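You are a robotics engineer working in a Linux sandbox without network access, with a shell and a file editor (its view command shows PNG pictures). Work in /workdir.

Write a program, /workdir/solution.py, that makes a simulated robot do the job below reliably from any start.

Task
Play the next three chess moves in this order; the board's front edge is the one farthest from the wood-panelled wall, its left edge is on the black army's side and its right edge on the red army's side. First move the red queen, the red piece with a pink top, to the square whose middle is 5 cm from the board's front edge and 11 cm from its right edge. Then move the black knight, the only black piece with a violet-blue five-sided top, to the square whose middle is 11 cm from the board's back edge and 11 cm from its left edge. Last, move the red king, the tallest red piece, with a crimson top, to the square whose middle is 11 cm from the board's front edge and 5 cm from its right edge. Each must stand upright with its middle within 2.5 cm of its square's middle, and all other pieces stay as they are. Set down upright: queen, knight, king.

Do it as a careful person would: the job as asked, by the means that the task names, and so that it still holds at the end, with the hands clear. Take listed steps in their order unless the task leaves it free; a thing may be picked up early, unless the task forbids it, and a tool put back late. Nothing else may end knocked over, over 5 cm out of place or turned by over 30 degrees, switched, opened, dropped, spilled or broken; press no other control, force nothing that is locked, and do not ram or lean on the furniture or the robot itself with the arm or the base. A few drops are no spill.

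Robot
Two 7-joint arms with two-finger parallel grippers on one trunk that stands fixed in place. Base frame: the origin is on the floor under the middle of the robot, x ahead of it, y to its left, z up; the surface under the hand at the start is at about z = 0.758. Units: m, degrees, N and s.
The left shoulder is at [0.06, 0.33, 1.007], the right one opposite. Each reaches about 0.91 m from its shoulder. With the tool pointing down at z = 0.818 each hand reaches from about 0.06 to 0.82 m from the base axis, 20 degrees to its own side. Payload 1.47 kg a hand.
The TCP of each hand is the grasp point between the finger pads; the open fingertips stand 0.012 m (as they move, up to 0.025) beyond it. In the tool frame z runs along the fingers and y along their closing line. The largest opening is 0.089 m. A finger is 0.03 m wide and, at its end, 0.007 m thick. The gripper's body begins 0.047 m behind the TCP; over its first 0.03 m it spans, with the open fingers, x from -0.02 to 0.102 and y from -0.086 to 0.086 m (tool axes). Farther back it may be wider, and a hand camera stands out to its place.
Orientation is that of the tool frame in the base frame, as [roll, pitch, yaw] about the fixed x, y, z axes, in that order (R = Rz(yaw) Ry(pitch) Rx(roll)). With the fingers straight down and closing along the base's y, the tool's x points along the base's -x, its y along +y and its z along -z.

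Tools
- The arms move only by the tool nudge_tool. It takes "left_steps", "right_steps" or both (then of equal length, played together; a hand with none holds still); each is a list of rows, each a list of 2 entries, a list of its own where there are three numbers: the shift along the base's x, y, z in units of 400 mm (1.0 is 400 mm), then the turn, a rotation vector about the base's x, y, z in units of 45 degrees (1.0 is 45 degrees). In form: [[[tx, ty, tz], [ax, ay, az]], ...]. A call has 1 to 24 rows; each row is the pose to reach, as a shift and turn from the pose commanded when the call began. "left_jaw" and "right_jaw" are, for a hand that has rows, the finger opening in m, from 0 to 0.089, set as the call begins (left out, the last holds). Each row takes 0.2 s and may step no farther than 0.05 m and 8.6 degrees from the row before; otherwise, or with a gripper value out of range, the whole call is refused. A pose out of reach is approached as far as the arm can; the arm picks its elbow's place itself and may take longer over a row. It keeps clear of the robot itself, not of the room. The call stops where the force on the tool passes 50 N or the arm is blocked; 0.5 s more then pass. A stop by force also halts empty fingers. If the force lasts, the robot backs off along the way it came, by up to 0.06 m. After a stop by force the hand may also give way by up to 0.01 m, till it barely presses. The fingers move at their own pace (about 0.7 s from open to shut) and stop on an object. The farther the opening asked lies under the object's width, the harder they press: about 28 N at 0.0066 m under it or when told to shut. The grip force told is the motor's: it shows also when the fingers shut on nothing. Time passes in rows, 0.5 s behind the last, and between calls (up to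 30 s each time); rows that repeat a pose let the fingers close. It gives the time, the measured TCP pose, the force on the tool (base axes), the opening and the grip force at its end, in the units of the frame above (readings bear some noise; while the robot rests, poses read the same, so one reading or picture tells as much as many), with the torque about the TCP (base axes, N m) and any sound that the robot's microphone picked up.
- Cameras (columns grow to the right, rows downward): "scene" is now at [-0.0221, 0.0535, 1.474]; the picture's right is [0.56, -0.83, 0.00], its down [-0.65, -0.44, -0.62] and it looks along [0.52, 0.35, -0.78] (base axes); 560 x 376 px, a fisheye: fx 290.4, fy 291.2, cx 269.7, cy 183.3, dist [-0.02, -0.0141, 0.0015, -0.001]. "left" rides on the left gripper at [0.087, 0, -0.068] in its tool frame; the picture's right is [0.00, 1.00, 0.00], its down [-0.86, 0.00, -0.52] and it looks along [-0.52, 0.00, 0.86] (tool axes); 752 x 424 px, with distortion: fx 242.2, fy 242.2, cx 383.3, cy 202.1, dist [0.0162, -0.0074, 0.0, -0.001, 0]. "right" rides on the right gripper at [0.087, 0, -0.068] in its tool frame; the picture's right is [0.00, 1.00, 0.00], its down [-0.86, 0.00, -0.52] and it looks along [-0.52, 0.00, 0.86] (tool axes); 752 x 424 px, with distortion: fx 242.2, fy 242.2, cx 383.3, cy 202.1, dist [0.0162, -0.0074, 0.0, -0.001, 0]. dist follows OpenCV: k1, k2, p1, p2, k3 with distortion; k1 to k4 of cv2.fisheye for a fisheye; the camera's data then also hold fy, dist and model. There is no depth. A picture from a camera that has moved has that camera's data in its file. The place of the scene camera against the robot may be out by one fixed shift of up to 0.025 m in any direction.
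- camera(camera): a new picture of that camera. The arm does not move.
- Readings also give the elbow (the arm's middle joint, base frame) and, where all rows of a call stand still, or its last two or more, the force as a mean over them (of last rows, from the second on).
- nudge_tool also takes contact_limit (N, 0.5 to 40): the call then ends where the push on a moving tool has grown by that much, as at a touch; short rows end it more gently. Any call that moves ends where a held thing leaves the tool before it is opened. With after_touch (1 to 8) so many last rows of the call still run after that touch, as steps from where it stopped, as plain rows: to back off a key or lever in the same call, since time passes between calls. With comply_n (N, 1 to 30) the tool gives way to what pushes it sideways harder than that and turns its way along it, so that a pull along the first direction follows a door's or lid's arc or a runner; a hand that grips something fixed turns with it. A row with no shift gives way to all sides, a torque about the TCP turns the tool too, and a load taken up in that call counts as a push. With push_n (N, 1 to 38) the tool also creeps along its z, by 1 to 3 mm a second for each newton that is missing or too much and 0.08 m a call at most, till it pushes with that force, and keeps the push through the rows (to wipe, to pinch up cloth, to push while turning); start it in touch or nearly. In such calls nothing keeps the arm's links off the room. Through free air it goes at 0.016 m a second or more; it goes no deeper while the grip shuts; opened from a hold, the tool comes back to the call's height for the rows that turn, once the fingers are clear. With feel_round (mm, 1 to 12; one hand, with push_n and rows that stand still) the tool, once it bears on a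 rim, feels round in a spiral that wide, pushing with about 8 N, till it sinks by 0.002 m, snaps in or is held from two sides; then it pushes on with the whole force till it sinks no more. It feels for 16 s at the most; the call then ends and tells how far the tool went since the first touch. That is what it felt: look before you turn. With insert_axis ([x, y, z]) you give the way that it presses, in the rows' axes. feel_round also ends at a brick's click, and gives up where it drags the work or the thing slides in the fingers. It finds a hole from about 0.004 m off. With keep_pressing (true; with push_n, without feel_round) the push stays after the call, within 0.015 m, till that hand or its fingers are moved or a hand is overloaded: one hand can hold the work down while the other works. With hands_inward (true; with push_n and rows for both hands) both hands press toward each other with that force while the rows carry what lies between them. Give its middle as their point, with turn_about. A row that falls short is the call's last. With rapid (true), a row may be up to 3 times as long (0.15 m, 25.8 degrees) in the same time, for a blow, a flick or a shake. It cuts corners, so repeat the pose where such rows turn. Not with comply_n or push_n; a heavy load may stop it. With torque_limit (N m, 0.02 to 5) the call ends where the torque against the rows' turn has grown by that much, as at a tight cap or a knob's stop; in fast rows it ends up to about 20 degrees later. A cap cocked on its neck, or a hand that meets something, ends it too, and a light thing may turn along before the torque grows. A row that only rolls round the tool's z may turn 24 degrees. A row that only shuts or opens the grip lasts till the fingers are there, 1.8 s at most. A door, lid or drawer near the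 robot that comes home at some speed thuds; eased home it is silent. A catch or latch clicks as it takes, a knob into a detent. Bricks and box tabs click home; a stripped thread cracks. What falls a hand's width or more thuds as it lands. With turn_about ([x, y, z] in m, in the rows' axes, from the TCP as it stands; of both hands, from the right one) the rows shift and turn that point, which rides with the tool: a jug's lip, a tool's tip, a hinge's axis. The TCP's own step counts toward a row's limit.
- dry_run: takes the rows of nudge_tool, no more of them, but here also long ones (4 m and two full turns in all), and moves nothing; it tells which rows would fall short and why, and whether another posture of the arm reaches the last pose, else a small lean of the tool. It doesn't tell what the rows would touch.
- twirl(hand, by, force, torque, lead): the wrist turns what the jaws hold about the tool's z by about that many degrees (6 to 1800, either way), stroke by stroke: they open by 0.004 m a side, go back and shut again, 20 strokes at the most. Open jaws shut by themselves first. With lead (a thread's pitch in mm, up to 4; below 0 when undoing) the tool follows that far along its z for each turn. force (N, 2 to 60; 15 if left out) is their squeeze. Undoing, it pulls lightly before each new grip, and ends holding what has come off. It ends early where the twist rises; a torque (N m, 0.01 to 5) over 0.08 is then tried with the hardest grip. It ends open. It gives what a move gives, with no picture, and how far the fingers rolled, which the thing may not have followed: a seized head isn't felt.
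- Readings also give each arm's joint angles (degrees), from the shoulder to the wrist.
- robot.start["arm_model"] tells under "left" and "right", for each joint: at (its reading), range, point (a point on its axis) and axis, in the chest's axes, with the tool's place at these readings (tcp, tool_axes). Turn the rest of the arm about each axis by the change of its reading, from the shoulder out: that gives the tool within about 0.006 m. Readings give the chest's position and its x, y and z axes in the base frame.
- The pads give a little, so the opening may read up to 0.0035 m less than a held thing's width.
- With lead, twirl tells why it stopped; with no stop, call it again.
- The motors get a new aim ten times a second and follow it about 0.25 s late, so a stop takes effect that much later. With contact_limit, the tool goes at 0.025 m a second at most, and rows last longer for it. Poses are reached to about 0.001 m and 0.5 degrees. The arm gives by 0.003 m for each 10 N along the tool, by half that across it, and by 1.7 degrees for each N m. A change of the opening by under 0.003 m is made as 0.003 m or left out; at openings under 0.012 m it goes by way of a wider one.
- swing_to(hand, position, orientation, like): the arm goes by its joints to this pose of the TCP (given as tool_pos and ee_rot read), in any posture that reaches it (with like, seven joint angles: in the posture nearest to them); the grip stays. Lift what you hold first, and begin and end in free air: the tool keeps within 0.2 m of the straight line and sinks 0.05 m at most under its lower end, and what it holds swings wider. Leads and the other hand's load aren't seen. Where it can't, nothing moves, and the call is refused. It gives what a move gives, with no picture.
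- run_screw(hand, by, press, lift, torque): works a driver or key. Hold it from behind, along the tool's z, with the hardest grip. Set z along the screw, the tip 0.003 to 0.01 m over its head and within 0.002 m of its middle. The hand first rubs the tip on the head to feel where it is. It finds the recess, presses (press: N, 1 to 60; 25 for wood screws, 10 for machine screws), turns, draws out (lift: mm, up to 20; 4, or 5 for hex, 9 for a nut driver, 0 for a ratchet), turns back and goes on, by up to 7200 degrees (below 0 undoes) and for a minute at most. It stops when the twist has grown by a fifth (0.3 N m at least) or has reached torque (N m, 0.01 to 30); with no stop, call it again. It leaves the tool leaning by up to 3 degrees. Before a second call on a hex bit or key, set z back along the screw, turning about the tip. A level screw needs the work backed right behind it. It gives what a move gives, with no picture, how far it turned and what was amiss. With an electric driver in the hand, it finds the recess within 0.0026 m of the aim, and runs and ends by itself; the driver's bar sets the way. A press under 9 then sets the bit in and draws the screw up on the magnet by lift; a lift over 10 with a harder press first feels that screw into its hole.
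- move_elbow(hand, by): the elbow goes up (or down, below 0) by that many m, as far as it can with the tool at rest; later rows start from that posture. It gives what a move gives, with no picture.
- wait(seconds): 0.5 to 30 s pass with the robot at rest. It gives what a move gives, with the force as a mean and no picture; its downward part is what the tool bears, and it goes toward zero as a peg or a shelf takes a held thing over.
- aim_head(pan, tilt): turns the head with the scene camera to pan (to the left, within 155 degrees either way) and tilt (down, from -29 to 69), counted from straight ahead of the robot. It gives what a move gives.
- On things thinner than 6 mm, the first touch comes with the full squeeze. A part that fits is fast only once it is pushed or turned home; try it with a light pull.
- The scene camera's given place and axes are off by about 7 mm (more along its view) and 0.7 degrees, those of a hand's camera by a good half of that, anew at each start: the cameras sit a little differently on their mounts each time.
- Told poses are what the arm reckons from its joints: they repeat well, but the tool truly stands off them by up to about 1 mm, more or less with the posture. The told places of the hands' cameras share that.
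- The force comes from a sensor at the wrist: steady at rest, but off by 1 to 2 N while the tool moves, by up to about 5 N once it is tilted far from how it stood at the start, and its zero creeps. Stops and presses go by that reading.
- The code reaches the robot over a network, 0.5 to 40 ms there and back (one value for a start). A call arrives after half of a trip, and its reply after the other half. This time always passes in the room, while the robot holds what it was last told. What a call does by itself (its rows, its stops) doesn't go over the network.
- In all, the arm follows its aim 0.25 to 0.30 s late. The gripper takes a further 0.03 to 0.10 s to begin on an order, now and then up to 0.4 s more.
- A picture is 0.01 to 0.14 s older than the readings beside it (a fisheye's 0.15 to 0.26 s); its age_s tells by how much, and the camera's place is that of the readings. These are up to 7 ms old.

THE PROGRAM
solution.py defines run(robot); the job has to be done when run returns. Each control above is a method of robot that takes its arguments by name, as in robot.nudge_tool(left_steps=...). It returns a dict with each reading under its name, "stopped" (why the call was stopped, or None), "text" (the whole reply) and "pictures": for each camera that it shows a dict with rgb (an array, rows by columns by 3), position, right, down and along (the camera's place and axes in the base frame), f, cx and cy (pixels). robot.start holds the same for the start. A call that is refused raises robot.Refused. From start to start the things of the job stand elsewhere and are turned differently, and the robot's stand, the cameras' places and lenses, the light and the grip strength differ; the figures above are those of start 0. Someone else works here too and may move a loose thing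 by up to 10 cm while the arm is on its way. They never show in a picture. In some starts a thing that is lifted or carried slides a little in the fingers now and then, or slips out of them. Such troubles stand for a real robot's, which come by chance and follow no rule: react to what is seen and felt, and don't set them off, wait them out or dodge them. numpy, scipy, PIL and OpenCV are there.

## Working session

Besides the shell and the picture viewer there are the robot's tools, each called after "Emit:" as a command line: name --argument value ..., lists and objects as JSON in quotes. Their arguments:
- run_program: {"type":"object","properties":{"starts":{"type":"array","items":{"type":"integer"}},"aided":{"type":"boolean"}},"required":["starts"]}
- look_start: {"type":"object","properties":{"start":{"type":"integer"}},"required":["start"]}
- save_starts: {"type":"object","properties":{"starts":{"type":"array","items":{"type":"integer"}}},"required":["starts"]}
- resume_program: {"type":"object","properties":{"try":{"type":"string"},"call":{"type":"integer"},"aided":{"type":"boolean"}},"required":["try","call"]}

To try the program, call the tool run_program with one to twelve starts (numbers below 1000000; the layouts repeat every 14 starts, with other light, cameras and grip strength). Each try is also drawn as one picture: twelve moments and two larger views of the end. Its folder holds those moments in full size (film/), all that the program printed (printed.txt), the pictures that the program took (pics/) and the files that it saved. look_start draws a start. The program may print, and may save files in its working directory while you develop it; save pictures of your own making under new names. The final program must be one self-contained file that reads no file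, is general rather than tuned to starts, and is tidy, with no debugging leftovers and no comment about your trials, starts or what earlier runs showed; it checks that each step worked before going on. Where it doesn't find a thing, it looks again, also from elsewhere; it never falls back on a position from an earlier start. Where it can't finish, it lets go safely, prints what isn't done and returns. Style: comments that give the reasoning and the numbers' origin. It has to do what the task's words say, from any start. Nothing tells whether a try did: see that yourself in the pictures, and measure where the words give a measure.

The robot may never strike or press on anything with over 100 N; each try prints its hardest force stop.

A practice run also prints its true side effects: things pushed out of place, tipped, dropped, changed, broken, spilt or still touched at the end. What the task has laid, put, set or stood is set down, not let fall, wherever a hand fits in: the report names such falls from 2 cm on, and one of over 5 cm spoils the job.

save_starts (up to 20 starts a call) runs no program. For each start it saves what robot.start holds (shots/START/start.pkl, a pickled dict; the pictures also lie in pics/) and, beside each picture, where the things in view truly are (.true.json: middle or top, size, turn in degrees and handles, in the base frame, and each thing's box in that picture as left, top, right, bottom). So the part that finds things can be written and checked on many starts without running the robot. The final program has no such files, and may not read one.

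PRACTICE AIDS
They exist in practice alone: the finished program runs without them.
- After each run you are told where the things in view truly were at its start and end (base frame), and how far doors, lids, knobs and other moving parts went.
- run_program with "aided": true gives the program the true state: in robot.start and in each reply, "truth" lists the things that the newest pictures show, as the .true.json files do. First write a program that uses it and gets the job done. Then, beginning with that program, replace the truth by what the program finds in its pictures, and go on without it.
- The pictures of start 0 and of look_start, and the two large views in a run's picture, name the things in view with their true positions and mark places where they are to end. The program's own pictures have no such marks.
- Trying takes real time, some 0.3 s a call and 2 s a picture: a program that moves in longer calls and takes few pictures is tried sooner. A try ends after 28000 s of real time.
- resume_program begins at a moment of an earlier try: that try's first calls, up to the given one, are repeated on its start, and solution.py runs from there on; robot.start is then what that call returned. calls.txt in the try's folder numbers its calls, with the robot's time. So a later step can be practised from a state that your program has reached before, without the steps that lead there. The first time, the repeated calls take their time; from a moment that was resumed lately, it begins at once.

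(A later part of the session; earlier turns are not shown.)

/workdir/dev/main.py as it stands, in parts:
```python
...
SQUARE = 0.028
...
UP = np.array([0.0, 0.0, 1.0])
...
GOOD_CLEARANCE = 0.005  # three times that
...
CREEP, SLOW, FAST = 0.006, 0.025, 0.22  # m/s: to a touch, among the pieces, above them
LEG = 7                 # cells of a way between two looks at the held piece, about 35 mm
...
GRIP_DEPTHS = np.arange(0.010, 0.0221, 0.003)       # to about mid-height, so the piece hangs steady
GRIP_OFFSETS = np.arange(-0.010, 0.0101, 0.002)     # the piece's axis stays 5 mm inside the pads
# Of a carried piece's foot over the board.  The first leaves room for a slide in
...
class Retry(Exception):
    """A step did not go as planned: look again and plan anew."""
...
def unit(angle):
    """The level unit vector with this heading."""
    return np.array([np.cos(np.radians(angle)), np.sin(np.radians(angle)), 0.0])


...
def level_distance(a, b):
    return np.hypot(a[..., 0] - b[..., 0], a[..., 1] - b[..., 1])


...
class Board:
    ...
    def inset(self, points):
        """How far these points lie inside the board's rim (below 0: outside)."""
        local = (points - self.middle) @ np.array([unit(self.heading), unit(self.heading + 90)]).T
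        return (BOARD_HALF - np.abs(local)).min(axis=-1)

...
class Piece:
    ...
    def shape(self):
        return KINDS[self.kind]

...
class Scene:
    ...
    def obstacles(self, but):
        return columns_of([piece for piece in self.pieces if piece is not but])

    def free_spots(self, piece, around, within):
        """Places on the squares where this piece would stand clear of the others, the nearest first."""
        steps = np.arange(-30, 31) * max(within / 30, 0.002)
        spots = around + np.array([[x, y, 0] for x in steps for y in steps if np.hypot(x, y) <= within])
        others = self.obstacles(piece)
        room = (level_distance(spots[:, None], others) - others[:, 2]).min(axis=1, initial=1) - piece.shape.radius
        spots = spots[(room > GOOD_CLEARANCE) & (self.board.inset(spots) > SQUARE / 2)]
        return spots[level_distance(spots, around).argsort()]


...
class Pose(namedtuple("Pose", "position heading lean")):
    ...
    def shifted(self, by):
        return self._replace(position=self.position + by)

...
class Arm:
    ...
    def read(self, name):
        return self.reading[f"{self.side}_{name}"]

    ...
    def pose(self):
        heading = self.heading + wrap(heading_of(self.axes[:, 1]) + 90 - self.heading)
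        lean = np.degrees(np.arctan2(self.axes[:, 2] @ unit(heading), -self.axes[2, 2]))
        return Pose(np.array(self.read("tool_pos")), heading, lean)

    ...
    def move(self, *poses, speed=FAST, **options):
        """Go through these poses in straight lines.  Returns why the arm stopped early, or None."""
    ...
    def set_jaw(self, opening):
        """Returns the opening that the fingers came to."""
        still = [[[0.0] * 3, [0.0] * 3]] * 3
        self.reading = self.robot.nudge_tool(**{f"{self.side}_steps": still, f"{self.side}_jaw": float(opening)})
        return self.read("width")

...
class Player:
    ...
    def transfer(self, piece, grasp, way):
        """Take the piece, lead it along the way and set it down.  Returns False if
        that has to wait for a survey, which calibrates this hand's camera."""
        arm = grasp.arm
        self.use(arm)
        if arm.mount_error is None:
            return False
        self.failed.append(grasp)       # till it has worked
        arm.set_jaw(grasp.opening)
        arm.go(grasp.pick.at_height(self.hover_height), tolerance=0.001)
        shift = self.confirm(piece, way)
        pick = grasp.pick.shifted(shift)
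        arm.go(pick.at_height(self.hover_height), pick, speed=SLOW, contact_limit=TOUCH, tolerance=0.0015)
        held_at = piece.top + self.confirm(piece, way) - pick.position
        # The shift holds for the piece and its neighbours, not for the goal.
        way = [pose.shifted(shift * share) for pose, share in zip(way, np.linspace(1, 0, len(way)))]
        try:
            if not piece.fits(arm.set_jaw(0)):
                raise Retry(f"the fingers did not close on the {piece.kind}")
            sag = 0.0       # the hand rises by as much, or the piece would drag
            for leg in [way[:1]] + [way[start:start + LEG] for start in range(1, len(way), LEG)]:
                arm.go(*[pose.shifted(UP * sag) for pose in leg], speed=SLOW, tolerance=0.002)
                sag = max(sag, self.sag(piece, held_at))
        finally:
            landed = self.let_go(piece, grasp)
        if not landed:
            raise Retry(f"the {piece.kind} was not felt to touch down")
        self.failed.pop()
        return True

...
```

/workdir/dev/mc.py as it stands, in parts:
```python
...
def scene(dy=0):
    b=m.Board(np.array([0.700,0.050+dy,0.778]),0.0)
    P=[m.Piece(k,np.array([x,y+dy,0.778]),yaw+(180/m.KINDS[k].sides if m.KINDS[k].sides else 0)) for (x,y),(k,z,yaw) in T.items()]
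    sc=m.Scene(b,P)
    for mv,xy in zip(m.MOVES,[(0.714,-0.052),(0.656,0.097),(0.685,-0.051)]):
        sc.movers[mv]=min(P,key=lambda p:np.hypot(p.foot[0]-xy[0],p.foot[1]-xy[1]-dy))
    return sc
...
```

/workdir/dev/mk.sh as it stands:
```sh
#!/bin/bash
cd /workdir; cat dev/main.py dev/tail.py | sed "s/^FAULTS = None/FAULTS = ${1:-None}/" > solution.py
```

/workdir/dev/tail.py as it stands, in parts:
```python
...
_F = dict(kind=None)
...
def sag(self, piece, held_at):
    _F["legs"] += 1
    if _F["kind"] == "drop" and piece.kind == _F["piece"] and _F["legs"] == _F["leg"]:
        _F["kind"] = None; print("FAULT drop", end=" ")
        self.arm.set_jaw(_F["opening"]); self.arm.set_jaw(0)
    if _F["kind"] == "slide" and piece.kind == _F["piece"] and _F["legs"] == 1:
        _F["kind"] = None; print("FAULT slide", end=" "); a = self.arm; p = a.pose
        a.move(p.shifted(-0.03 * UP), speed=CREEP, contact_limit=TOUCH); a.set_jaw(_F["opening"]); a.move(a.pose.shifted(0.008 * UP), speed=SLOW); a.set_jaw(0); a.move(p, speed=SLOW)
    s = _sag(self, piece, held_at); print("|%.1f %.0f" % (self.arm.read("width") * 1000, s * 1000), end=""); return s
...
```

Emit:
run_program --starts '[17,18,19,20]'

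```text
start 17: the program ran to its end; ended at 197 s after 119 calls; force stops 0; side effects: none; picture: runs/013_start17/film.png
truly, at the start (base frame, m): chess queen middle [0.714, -0.052, 0.801], turned -31.0 degrees; chess square g5 top [0.63, 0.034, 0.778], turned -90.0 degrees; chess knight middle [0.656, 0.097, 0.798], turned -78.0 degrees; chess square d4 top [0.712, 0.066, 0.778], turned -90.0 degrees; chess king middle [0.685, -0.051, 0.803], turned -48.0 degrees; chess square e7 top [0.686, -0.022, 0.778], turned -90.0 degrees; chess rook middle [0.596, 0.148, 0.795], turned -90.0 degrees; usb plug middle [0.573, 0.278, 0.762], turned -124.0 degrees; chess pawn middle [0.601, 0.12, 0.793], turned -52.0 degrees; chess rook middle [0.604, -0.052, 0.795], turned -91.0 degrees; chess knight middle [0.632, -0.053, 0.798], turned -60.0 degrees; chess pawn middle [0.627, 0.12, 0.793], turned 60.0 degrees; chess bishop middle [0.659, 0.147, 0.798], turned 2.0 degrees; chess bishop middle [0.657, -0.05, 0.798], turned -4.0 degrees; chess pawn middle [0.654, 0.122, 0.793], turned -60.0 degrees; chess pawn middle [0.604, -0.021, 0.793], turned -98.0 degrees
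truly, at the end (base frame, m): chess queen middle [0.628, 0.035, 0.801], turned -31.0 degrees; chess square g5 top [0.63, 0.034, 0.778], turned -90.0 degrees; chess knight middle [0.713, 0.07, 0.798], turned -88.0 degrees; chess square d4 top [0.712, 0.066, 0.778], turned -90.0 degrees; chess king middle [0.685, -0.022, 0.803], turned -48.0 degrees; chess square e7 top [0.686, -0.022, 0.778], turned -90.0 degrees; usb lead middle [0.722, 0.357, 0.76]; clock start key middle [0.786, -0.505, 0.787], slid to -0.0 (shut 0.0, open 0.002); usb plug middle [0.573, 0.278, 0.762], turned -124.0 degrees; clock minutes key middle [0.786, -0.55, 0.787], slid to -0.0 (shut 0.0, open 0.002); clock rocker middle [0.813, -0.55, 0.787], turned to 6.0 degrees (shut -6.0, open 6.0); clock clear key middle [0.786, -0.595, 0.787], slid to -0.0 (shut 0.0, open 0.002); clock battery lid middle [0.85, -0.55, 0.787], turned to -0.0 degrees (shut 0.0, open 110.0); chess clock middle [0.82, -0.55, 0.764], turned -90.0 degrees; chess king middle [0.686, 0.154, 0.803], turned -10.0 degrees; chess rook middle [0.596, 0.148, 0.795], turned -90.0 degrees
truly, parts that move: clock start key slides from 0 (shut) to 2 (open) mm: -0 at the start, -0 to -0 on the way, -0 at the end; clock minutes key slides from 0 (shut) to 2 (open) mm: -0 at the start, -0 to -0 on the way, -0 at the end; clock rocker turns from -6 (shut) to 6 (open) degrees: 6 at the start, 6 to 6 on the way, 6 at the end; clock clear key slides from 0 (shut) to 2 (open) mm: -0 at the start, -0 to -0 on the way, -0 at the end; clock battery lid turns from 0 (shut) to 110 (open) degrees: -0 at the start, -0 to -0 on the way, -0 at the end; chess board half turns from 0 (shut) to 180 (open) degrees: 0 at the start, 0 to 0 on the way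, 0 at the end
 S l 31 [122, 67, 30]
 S r 31 [122, 66, 30]
queen 714,-52,777 r h4 l10 up19 |20.8 -1|20.8 -1|20.8 -1|20.8 -1|20.8 -1|down 0.2 True S r 31 [1, 66, 29]
knight 654,97,778 l h-90 l10 up15 FAULT drop |19.6 10|19.6 10|19.6 9|down 14.6 True S l 31 [1, 4, 30]
king 684,-52,778 r h5 l5 up15 |19.6 0|19.6 -0|down -0.0 True S r 31 [1, 4, 0]
The red queen's move is done.
The black knight's move is done.
The red king's move is done.

start 18: the program ran to its end; ended at 164 s after 103 calls; force stops 0; side effects: none; picture: runs/013_start18/film.png
truly, at the start (base frame, m): chess queen middle [0.714, -0.152, 0.801], turned -31.0 degrees; chess square g5 top [0.63, -0.066, 0.778], turned -90.0 degrees; chess knight middle [0.656, -0.003, 0.798], turned -78.0 degrees; chess square d4 top [0.712, -0.034, 0.778], turned -90.0 degrees; chess king middle [0.685, -0.151, 0.803], turned -48.0 degrees; chess square e7 top [0.686, -0.122, 0.778], turned -90.0 degrees; chess rook middle [0.596, 0.048, 0.795], turned -90.0 degrees; chess pawn middle [0.601, 0.02, 0.793], turned -52.0 degrees; usb plug middle [0.573, 0.178, 0.762], turned -124.0 degrees; chess pawn middle [0.627, 0.02, 0.793], turned 60.0 degrees; chess bishop middle [0.659, 0.047, 0.798], turned 2.0 degrees; chess pawn middle [0.654, 0.022, 0.793], turned -60.0 degrees; chess king middle [0.686, 0.054, 0.803], turned -10.0 degrees; chess pawn middle [0.681, 0.021, 0.793], turned 0.0 degrees; chess queen middle [0.712, 0.055, 0.801], turned -60.0 degrees; chess rook middle [0.604, -0.152, 0.795], turned -91.0 degrees
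truly, at the end (base frame, m): chess queen middle [0.63, -0.066, 0.801], turned -31.0 degrees; chess square g5 top [0.63, -0.066, 0.778], turned -90.0 degrees; chess knight middle [0.715, -0.033, 0.798], turned -78.0 degrees; chess square d4 top [0.712, -0.034, 0.778], turned -90.0 degrees; chess king middle [0.684, -0.122, 0.803], turned -34.0 degrees; chess square e7 top [0.686, -0.122, 0.778], turned -90.0 degrees; usb lead middle [0.722, 0.257, 0.76]; clock start key middle [0.786, -0.605, 0.787], slid to -0.0 (shut 0.0, open 0.002); chess knight middle [0.632, -0.153, 0.798], turned -60.0 degrees; chess rook middle [0.604, -0.152, 0.795], turned -91.0 degrees; chess bishop middle [0.657, -0.15, 0.798], turned -4.0 degrees; clock minutes key middle [0.786, -0.65, 0.787], slid to -0.0 (shut 0.0, open 0.002); usb plug middle [0.573, 0.178, 0.762], turned -124.0 degrees; clock rocker middle [0.813, -0.65, 0.787], turned to 6.0 degrees (shut -6.0, open 6.0); chess bishop middle [0.743, -0.152, 0.798], turned -32.0 degrees; chess pawn middle [0.628, -0.122, 0.793], turned -140.0 degrees
truly, parts that move: clock start key slides from 0 (shut) to 2 (open) mm: -0 at the start, -0 to -0 on the way, -0 at the end; clock minutes key slides from 0 (shut) to 2 (open) mm: -0 at the start, -0 to -0 on the way, -0 at the end; clock rocker turns from -6 (shut) to 6 (open) degrees: 6 at the start, 6 to 6 on the way, 6 at the end; chess board half turns from 0 (shut) to 180 (open) degrees: 0 at the start, 0 to 0 on the way, 0 at the end
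 S r 31 [121, 66, 29]
queen 713,-152,778 r h8 l0 up25 |20.7 0|20.7 1|20.7 1|20.7 1|20.7 1|down 0.6 True S r 31 [1, 66, 29]
knight 655,-2,778 r h87 l15 up15 |20.5 1|20.5 1|20.5 1|down 0.9 True S r 31 [1, 1, 29]
king 684,-151,777 r h5 l0 up15 FAULT drop |19.6 15|19.6 15|down 14.7 True S r 31 [1, 1, 1]
The red queen's move is done.
The black knight's move is done.
The red king's move is done.

start 19: the program ran to its end; ended at 198 s after 120 calls; force stops 0; side effects: none; picture: runs/013_start19/film.png
truly, at the start (base frame, m): chess queen middle [0.714, -0.102, 0.801], turned -31.0 degrees; chess square g5 top [0.63, -0.016, 0.778], turned -90.0 degrees; chess knight middle [0.656, 0.047, 0.798], turned -78.0 degrees; chess square d4 top [0.712, 0.016, 0.778], turned -90.0 degrees; chess king middle [0.685, -0.101, 0.803], turned -48.0 degrees; chess square e7 top [0.686, -0.072, 0.778], turned -90.0 degrees; usb plug middle [0.573, 0.228, 0.762], turned -124.0 degrees; chess rook middle [0.596, 0.098, 0.795], turned -90.0 degrees; chess pawn middle [0.601, 0.07, 0.793], turned -52.0 degrees; chess pawn middle [0.627, 0.07, 0.793], turned 60.0 degrees; chess bishop middle [0.659, 0.097, 0.798], turned 2.0 degrees; chess pawn middle [0.654, 0.072, 0.793], turned -60.0 degrees; chess king middle [0.686, 0.104, 0.803], turned -10.0 degrees; chess rook middle [0.604, -0.102, 0.795], turned -91.0 degrees; chess queen middle [0.712, 0.105, 0.801], turned -60.0 degrees; chess pawn middle [0.604, -0.071, 0.793], turned -98.0 degrees
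truly, at the end (base frame, m): chess queen middle [0.629, -0.015, 0.801], turned -31.0 degrees; chess square g5 top [0.63, -0.016, 0.778], turned -90.0 degrees; chess knight middle [0.714, 0.016, 0.798], turned -77.0 degrees; chess square d4 top [0.712, 0.016, 0.778], turned -90.0 degrees; chess king middle [0.686, -0.072, 0.803], turned -39.0 degrees; chess square e7 top [0.686, -0.072, 0.778], turned -90.0 degrees; usb lead middle [0.722, 0.307, 0.76]; usb plug middle [0.573, 0.228, 0.762], turned -124.0 degrees; clock rocker middle [0.813, -0.6, 0.787], turned to 6.0 degrees (shut -6.0, open 6.0); clock battery lid middle [0.85, -0.6, 0.787], turned to -0.0 degrees (shut 0.0, open 110.0); chess clock middle [0.82, -0.6, 0.764], turned -90.0 degrees; chess knight middle [0.632, -0.103, 0.798], turned -60.0 degrees; chess king middle [0.686, 0.104, 0.803], turned -10.0 degrees; chess rook middle [0.604, -0.102, 0.795], turned -91.0 degrees; chess bishop middle [0.657, -0.1, 0.798], turned -4.0 degrees; chess rook middle [0.596, 0.098, 0.795], turned -90.0 degrees
truly, parts that move: clock start key slides from 0 (shut) to 2 (open) mm: -0 at the start, -0 to -0 on the way, -0 at the end; clock minutes key slides from 0 (shut) to 2 (open) mm: -0 at the start, -0 to -0 on the way, -0 at the end; clock rocker turns from -6 (shut) to 6 (open) degrees: 6 at the start, 6 to 6 on the way, 6 at the end; clock clear key slides from 0 (shut) to 2 (open) mm: -0 at the start, -0 to -0 on the way, -0 at the end; clock battery lid turns from 0 (shut) to 110 (open) degrees: -0 at the start, -0 to -0 on the way, -0 at the end; chess board half turns from 0 (shut) to 180 (open) degrees: 0 at the start, 0 to 0 on the way, 0 at the end
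 S l 31 [121, 66, 29]
 S r 31 [122, 66, 30]
queen 713,-103,777 r h8 l5 up25 |20.8 1|20.8 1|20.8 1|20.8 1|20.8 1|down 0.2 True S r 31 [1, 66, 30]
knight 654,47,778 l h-90 l20 up15 |20.4 1|20.4 1|20.4 1|down -0.1 True S l 31 [1, 1, 29]
king 684,-102,777 r h5 l0 up15 FAULT drop |18.8 17|18.8 15|18.8 16|down 14.8 True S r 31 [1, 1, 1]
The red queen's move is done.
The black knight's move is done.
The red king's move is done.

start 20: the program ran to its end; ended at 198 s after 120 calls; force stops 0; side effects: none; picture: runs/013_start20/film.png
truly, at the start (base frame, m): chess queen middle [0.714, -0.052, 0.801], turned -31.0 degrees; chess square g5 top [0.63, 0.034, 0.778], turned -90.0 degrees; chess knight middle [0.656, 0.097, 0.798], turned -78.0 degrees; chess square d4 top [0.712, 0.066, 0.778], turned -90.0 degrees; chess king middle [0.685, -0.051, 0.803], turned -48.0 degrees; chess square e7 top [0.686, -0.022, 0.778], turned -90.0 degrees; chess rook middle [0.596, 0.148, 0.795], turned -90.0 degrees; chess rook middle [0.604, -0.052, 0.795], turned -91.0 degrees; chess pawn middle [0.601, 0.12, 0.793], turned -52.0 degrees; chess pawn middle [0.604, -0.021, 0.793], turned -98.0 degrees; chess knight middle [0.632, -0.053, 0.798], turned -60.0 degrees; chess pawn middle [0.627, 0.12, 0.793], turned 60.0 degrees; chess pawn middle [0.628, -0.022, 0.793], turned -140.0 degrees; chess bishop middle [0.657, -0.05, 0.798], turned -4.0 degrees; usb plug middle [0.573, 0.278, 0.762], turned -124.0 degrees; chess bishop middle [0.659, 0.147, 0.798], turned 2.0 degrees
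truly, at the end (base frame, m): chess queen middle [0.629, 0.035, 0.801], turned -31.0 degrees; chess square g5 top [0.63, 0.034, 0.778], turned -90.0 degrees; chess knight middle [0.713, 0.068, 0.798], turned -78.0 degrees; chess square d4 top [0.712, 0.066, 0.778], turned -90.0 degrees; chess king middle [0.685, -0.022, 0.803], turned -40.0 degrees; chess square e7 top [0.686, -0.022, 0.778], turned -90.0 degrees; usb lead middle [0.722, 0.357, 0.76]; clock start key middle [0.786, -0.505, 0.787], slid to -0.0 (shut 0.0, open 0.002); usb plug middle [0.573, 0.278, 0.762], turned -124.0 degrees; clock minutes key middle [0.786, -0.55, 0.787], slid to -0.0 (shut 0.0, open 0.002); clock rocker middle [0.813, -0.55, 0.787], turned to 6.0 degrees (shut -6.0, open 6.0); clock clear key middle [0.786, -0.595, 0.787], slid to -0.0 (shut 0.0, open 0.002); clock battery lid middle [0.85, -0.55, 0.787], turned to -0.0 degrees (shut 0.0, open 110.0); chess clock middle [0.82, -0.55, 0.764], turned -90.0 degrees; chess king middle [0.686, 0.154, 0.803], turned -10.0 degrees; chess bishop middle [0.659, 0.147, 0.798], turned 2.0 degrees
truly, parts that move: clock start key slides from 0 (shut) to 2 (open) mm: -0 at the start, -0 to -0 on the way, -0 at the end; clock minutes key slides from 0 (shut) to 2 (open) mm: -0 at the start, -0 to -0 on the way, -0 at the end; clock rocker turns from -6 (shut) to 6 (open) degrees: 6 at the start, 6 to 6 on the way, 6 at the end; clock clear key slides from 0 (shut) to 2 (open) mm: -0 at the start, -0 to -0 on the way, -0 at the end; clock battery lid turns from 0 (shut) to 110 (open) degrees: -0 at the start, -0 to -0 on the way, -0 at the end; chess board half turns from 0 (shut) to 180 (open) degrees: 0 at the start, 0 to 0 on the way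, 0 at the end
 S l 31 [121, 66, 29]
 S r 31 [122, 66, 30]
queen 715,-52,778 r h4 l10 up19 |20.8 0|20.8 1|20.8 1|20.8 1|20.8 0|down 0.4 True S r 31 [1, 66, 30]
knight 654,98,778 l h-90 l10 up15 |20.3 -0|20.3 0|20.3 -0|down -0.1 True S l 31 [1, 2, 29]
king 685,-51,778 r h5 l5 up15 |19.5 -0FAULT drop |19.2 15|18.9 17|down 18.2 True S r 31 [0, 1, 1]
The red queen's move is done.
The black knight's move is done.
The red king's move is done.
```

```bash
cd /workdir && python - <<'EOF'
s=open('dev/main.py').read()
def rep(a,b):
    global s
    assert s.count(a)==1,(s.count(a),a)
    s=s.replace(a,b)
rep('''    def free_spots(self, piece, around, within):
        """Places on the squares where this piece would stand clear of the others, the nearest first."""
        steps = np.arange(-30, 31) * max(within / 30, 0.002)
        spots = around + np.array([[x, y, 0] for x in steps for y in steps if np.hypot(x, y) <= within])
        others = self.obstacles(piece)
        room = (level_distance(spots[:, None], others) - others[:, 2]).min(axis=1, initial=1) - piece.shape.radius
        spots = spots[(room > GOOD_CLEARANCE) & (self.board.inset(spots) > SQUARE / 2)]
        return spots[level_distance(spots, around).argsort()]
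''','''    def has_room(self, piece, spots):
        """For each spot: would this piece stand there on the squares, clear of the others?"""
        others = self.obstacles(piece)
        room = (level_distance(spots[..., None, :], others) - others[:, 2]).min(axis=-1, initial=np.inf)
        return (room > piece.shape.radius + GOOD_CLEARANCE) & (self.board.inset(spots) > SQUARE / 2)

    def free_spots(self, piece, around, within):
        """Places on the board that have room for this piece, the nearest first."""
        steps = np.arange(-30, 31) * max(within / 30, 0.002)
        spots = np.array([[around[0] + x, around[1] + y, self.board.level]
                          for x in steps for y in steps if np.hypot(x, y) <= within])
        spots = spots[self.has_room(piece, spots)]
        return spots[level_distance(spots, around).argsort()]
''')
rep('''range(1, len(way), LEG)]:
''','''range(1, len(way), LEG)]:
                if sag > MAX_SAG and self.scene.has_room(piece, arm.pose.position + held_at):
                    raise Retry(f"the {piece.kind} has slid too far to be carried on")
''')
rep('''GRIP_OFFSETS =''','''MAX_SAG = 0.009         # a piece that has slid by nearly half of its grip is taken anew
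GRIP_OFFSETS =''')
open('dev/main.py','w').write(s)
s=open('dev/tail.py').read()
rep('''    if _F["kind"] == "slide" and''','''    if _F["kind"] == "lose" and piece.kind == _F["piece"] and _F["legs"] == _F["leg"]:
        _F["kind"] = None; print("FAULT lose", end=" "); a = self.arm
        a.move(a.pose.shifted(0.015 * UP + 0.004 * unit(_F["rng"].uniform(0, 360))), speed=SLOW, **{a.side + "_jaw": float(_F["opening"])}); a.set_jaw(0)
    if _F["kind"] == "slide" and''')
open('dev/tail.py','w').write(s)
EOF
dev/mk.sh '["lose","lose","drop","moved","moved","moved","blocked"]'; python -c "import solution"
```

```text
(no output)
```

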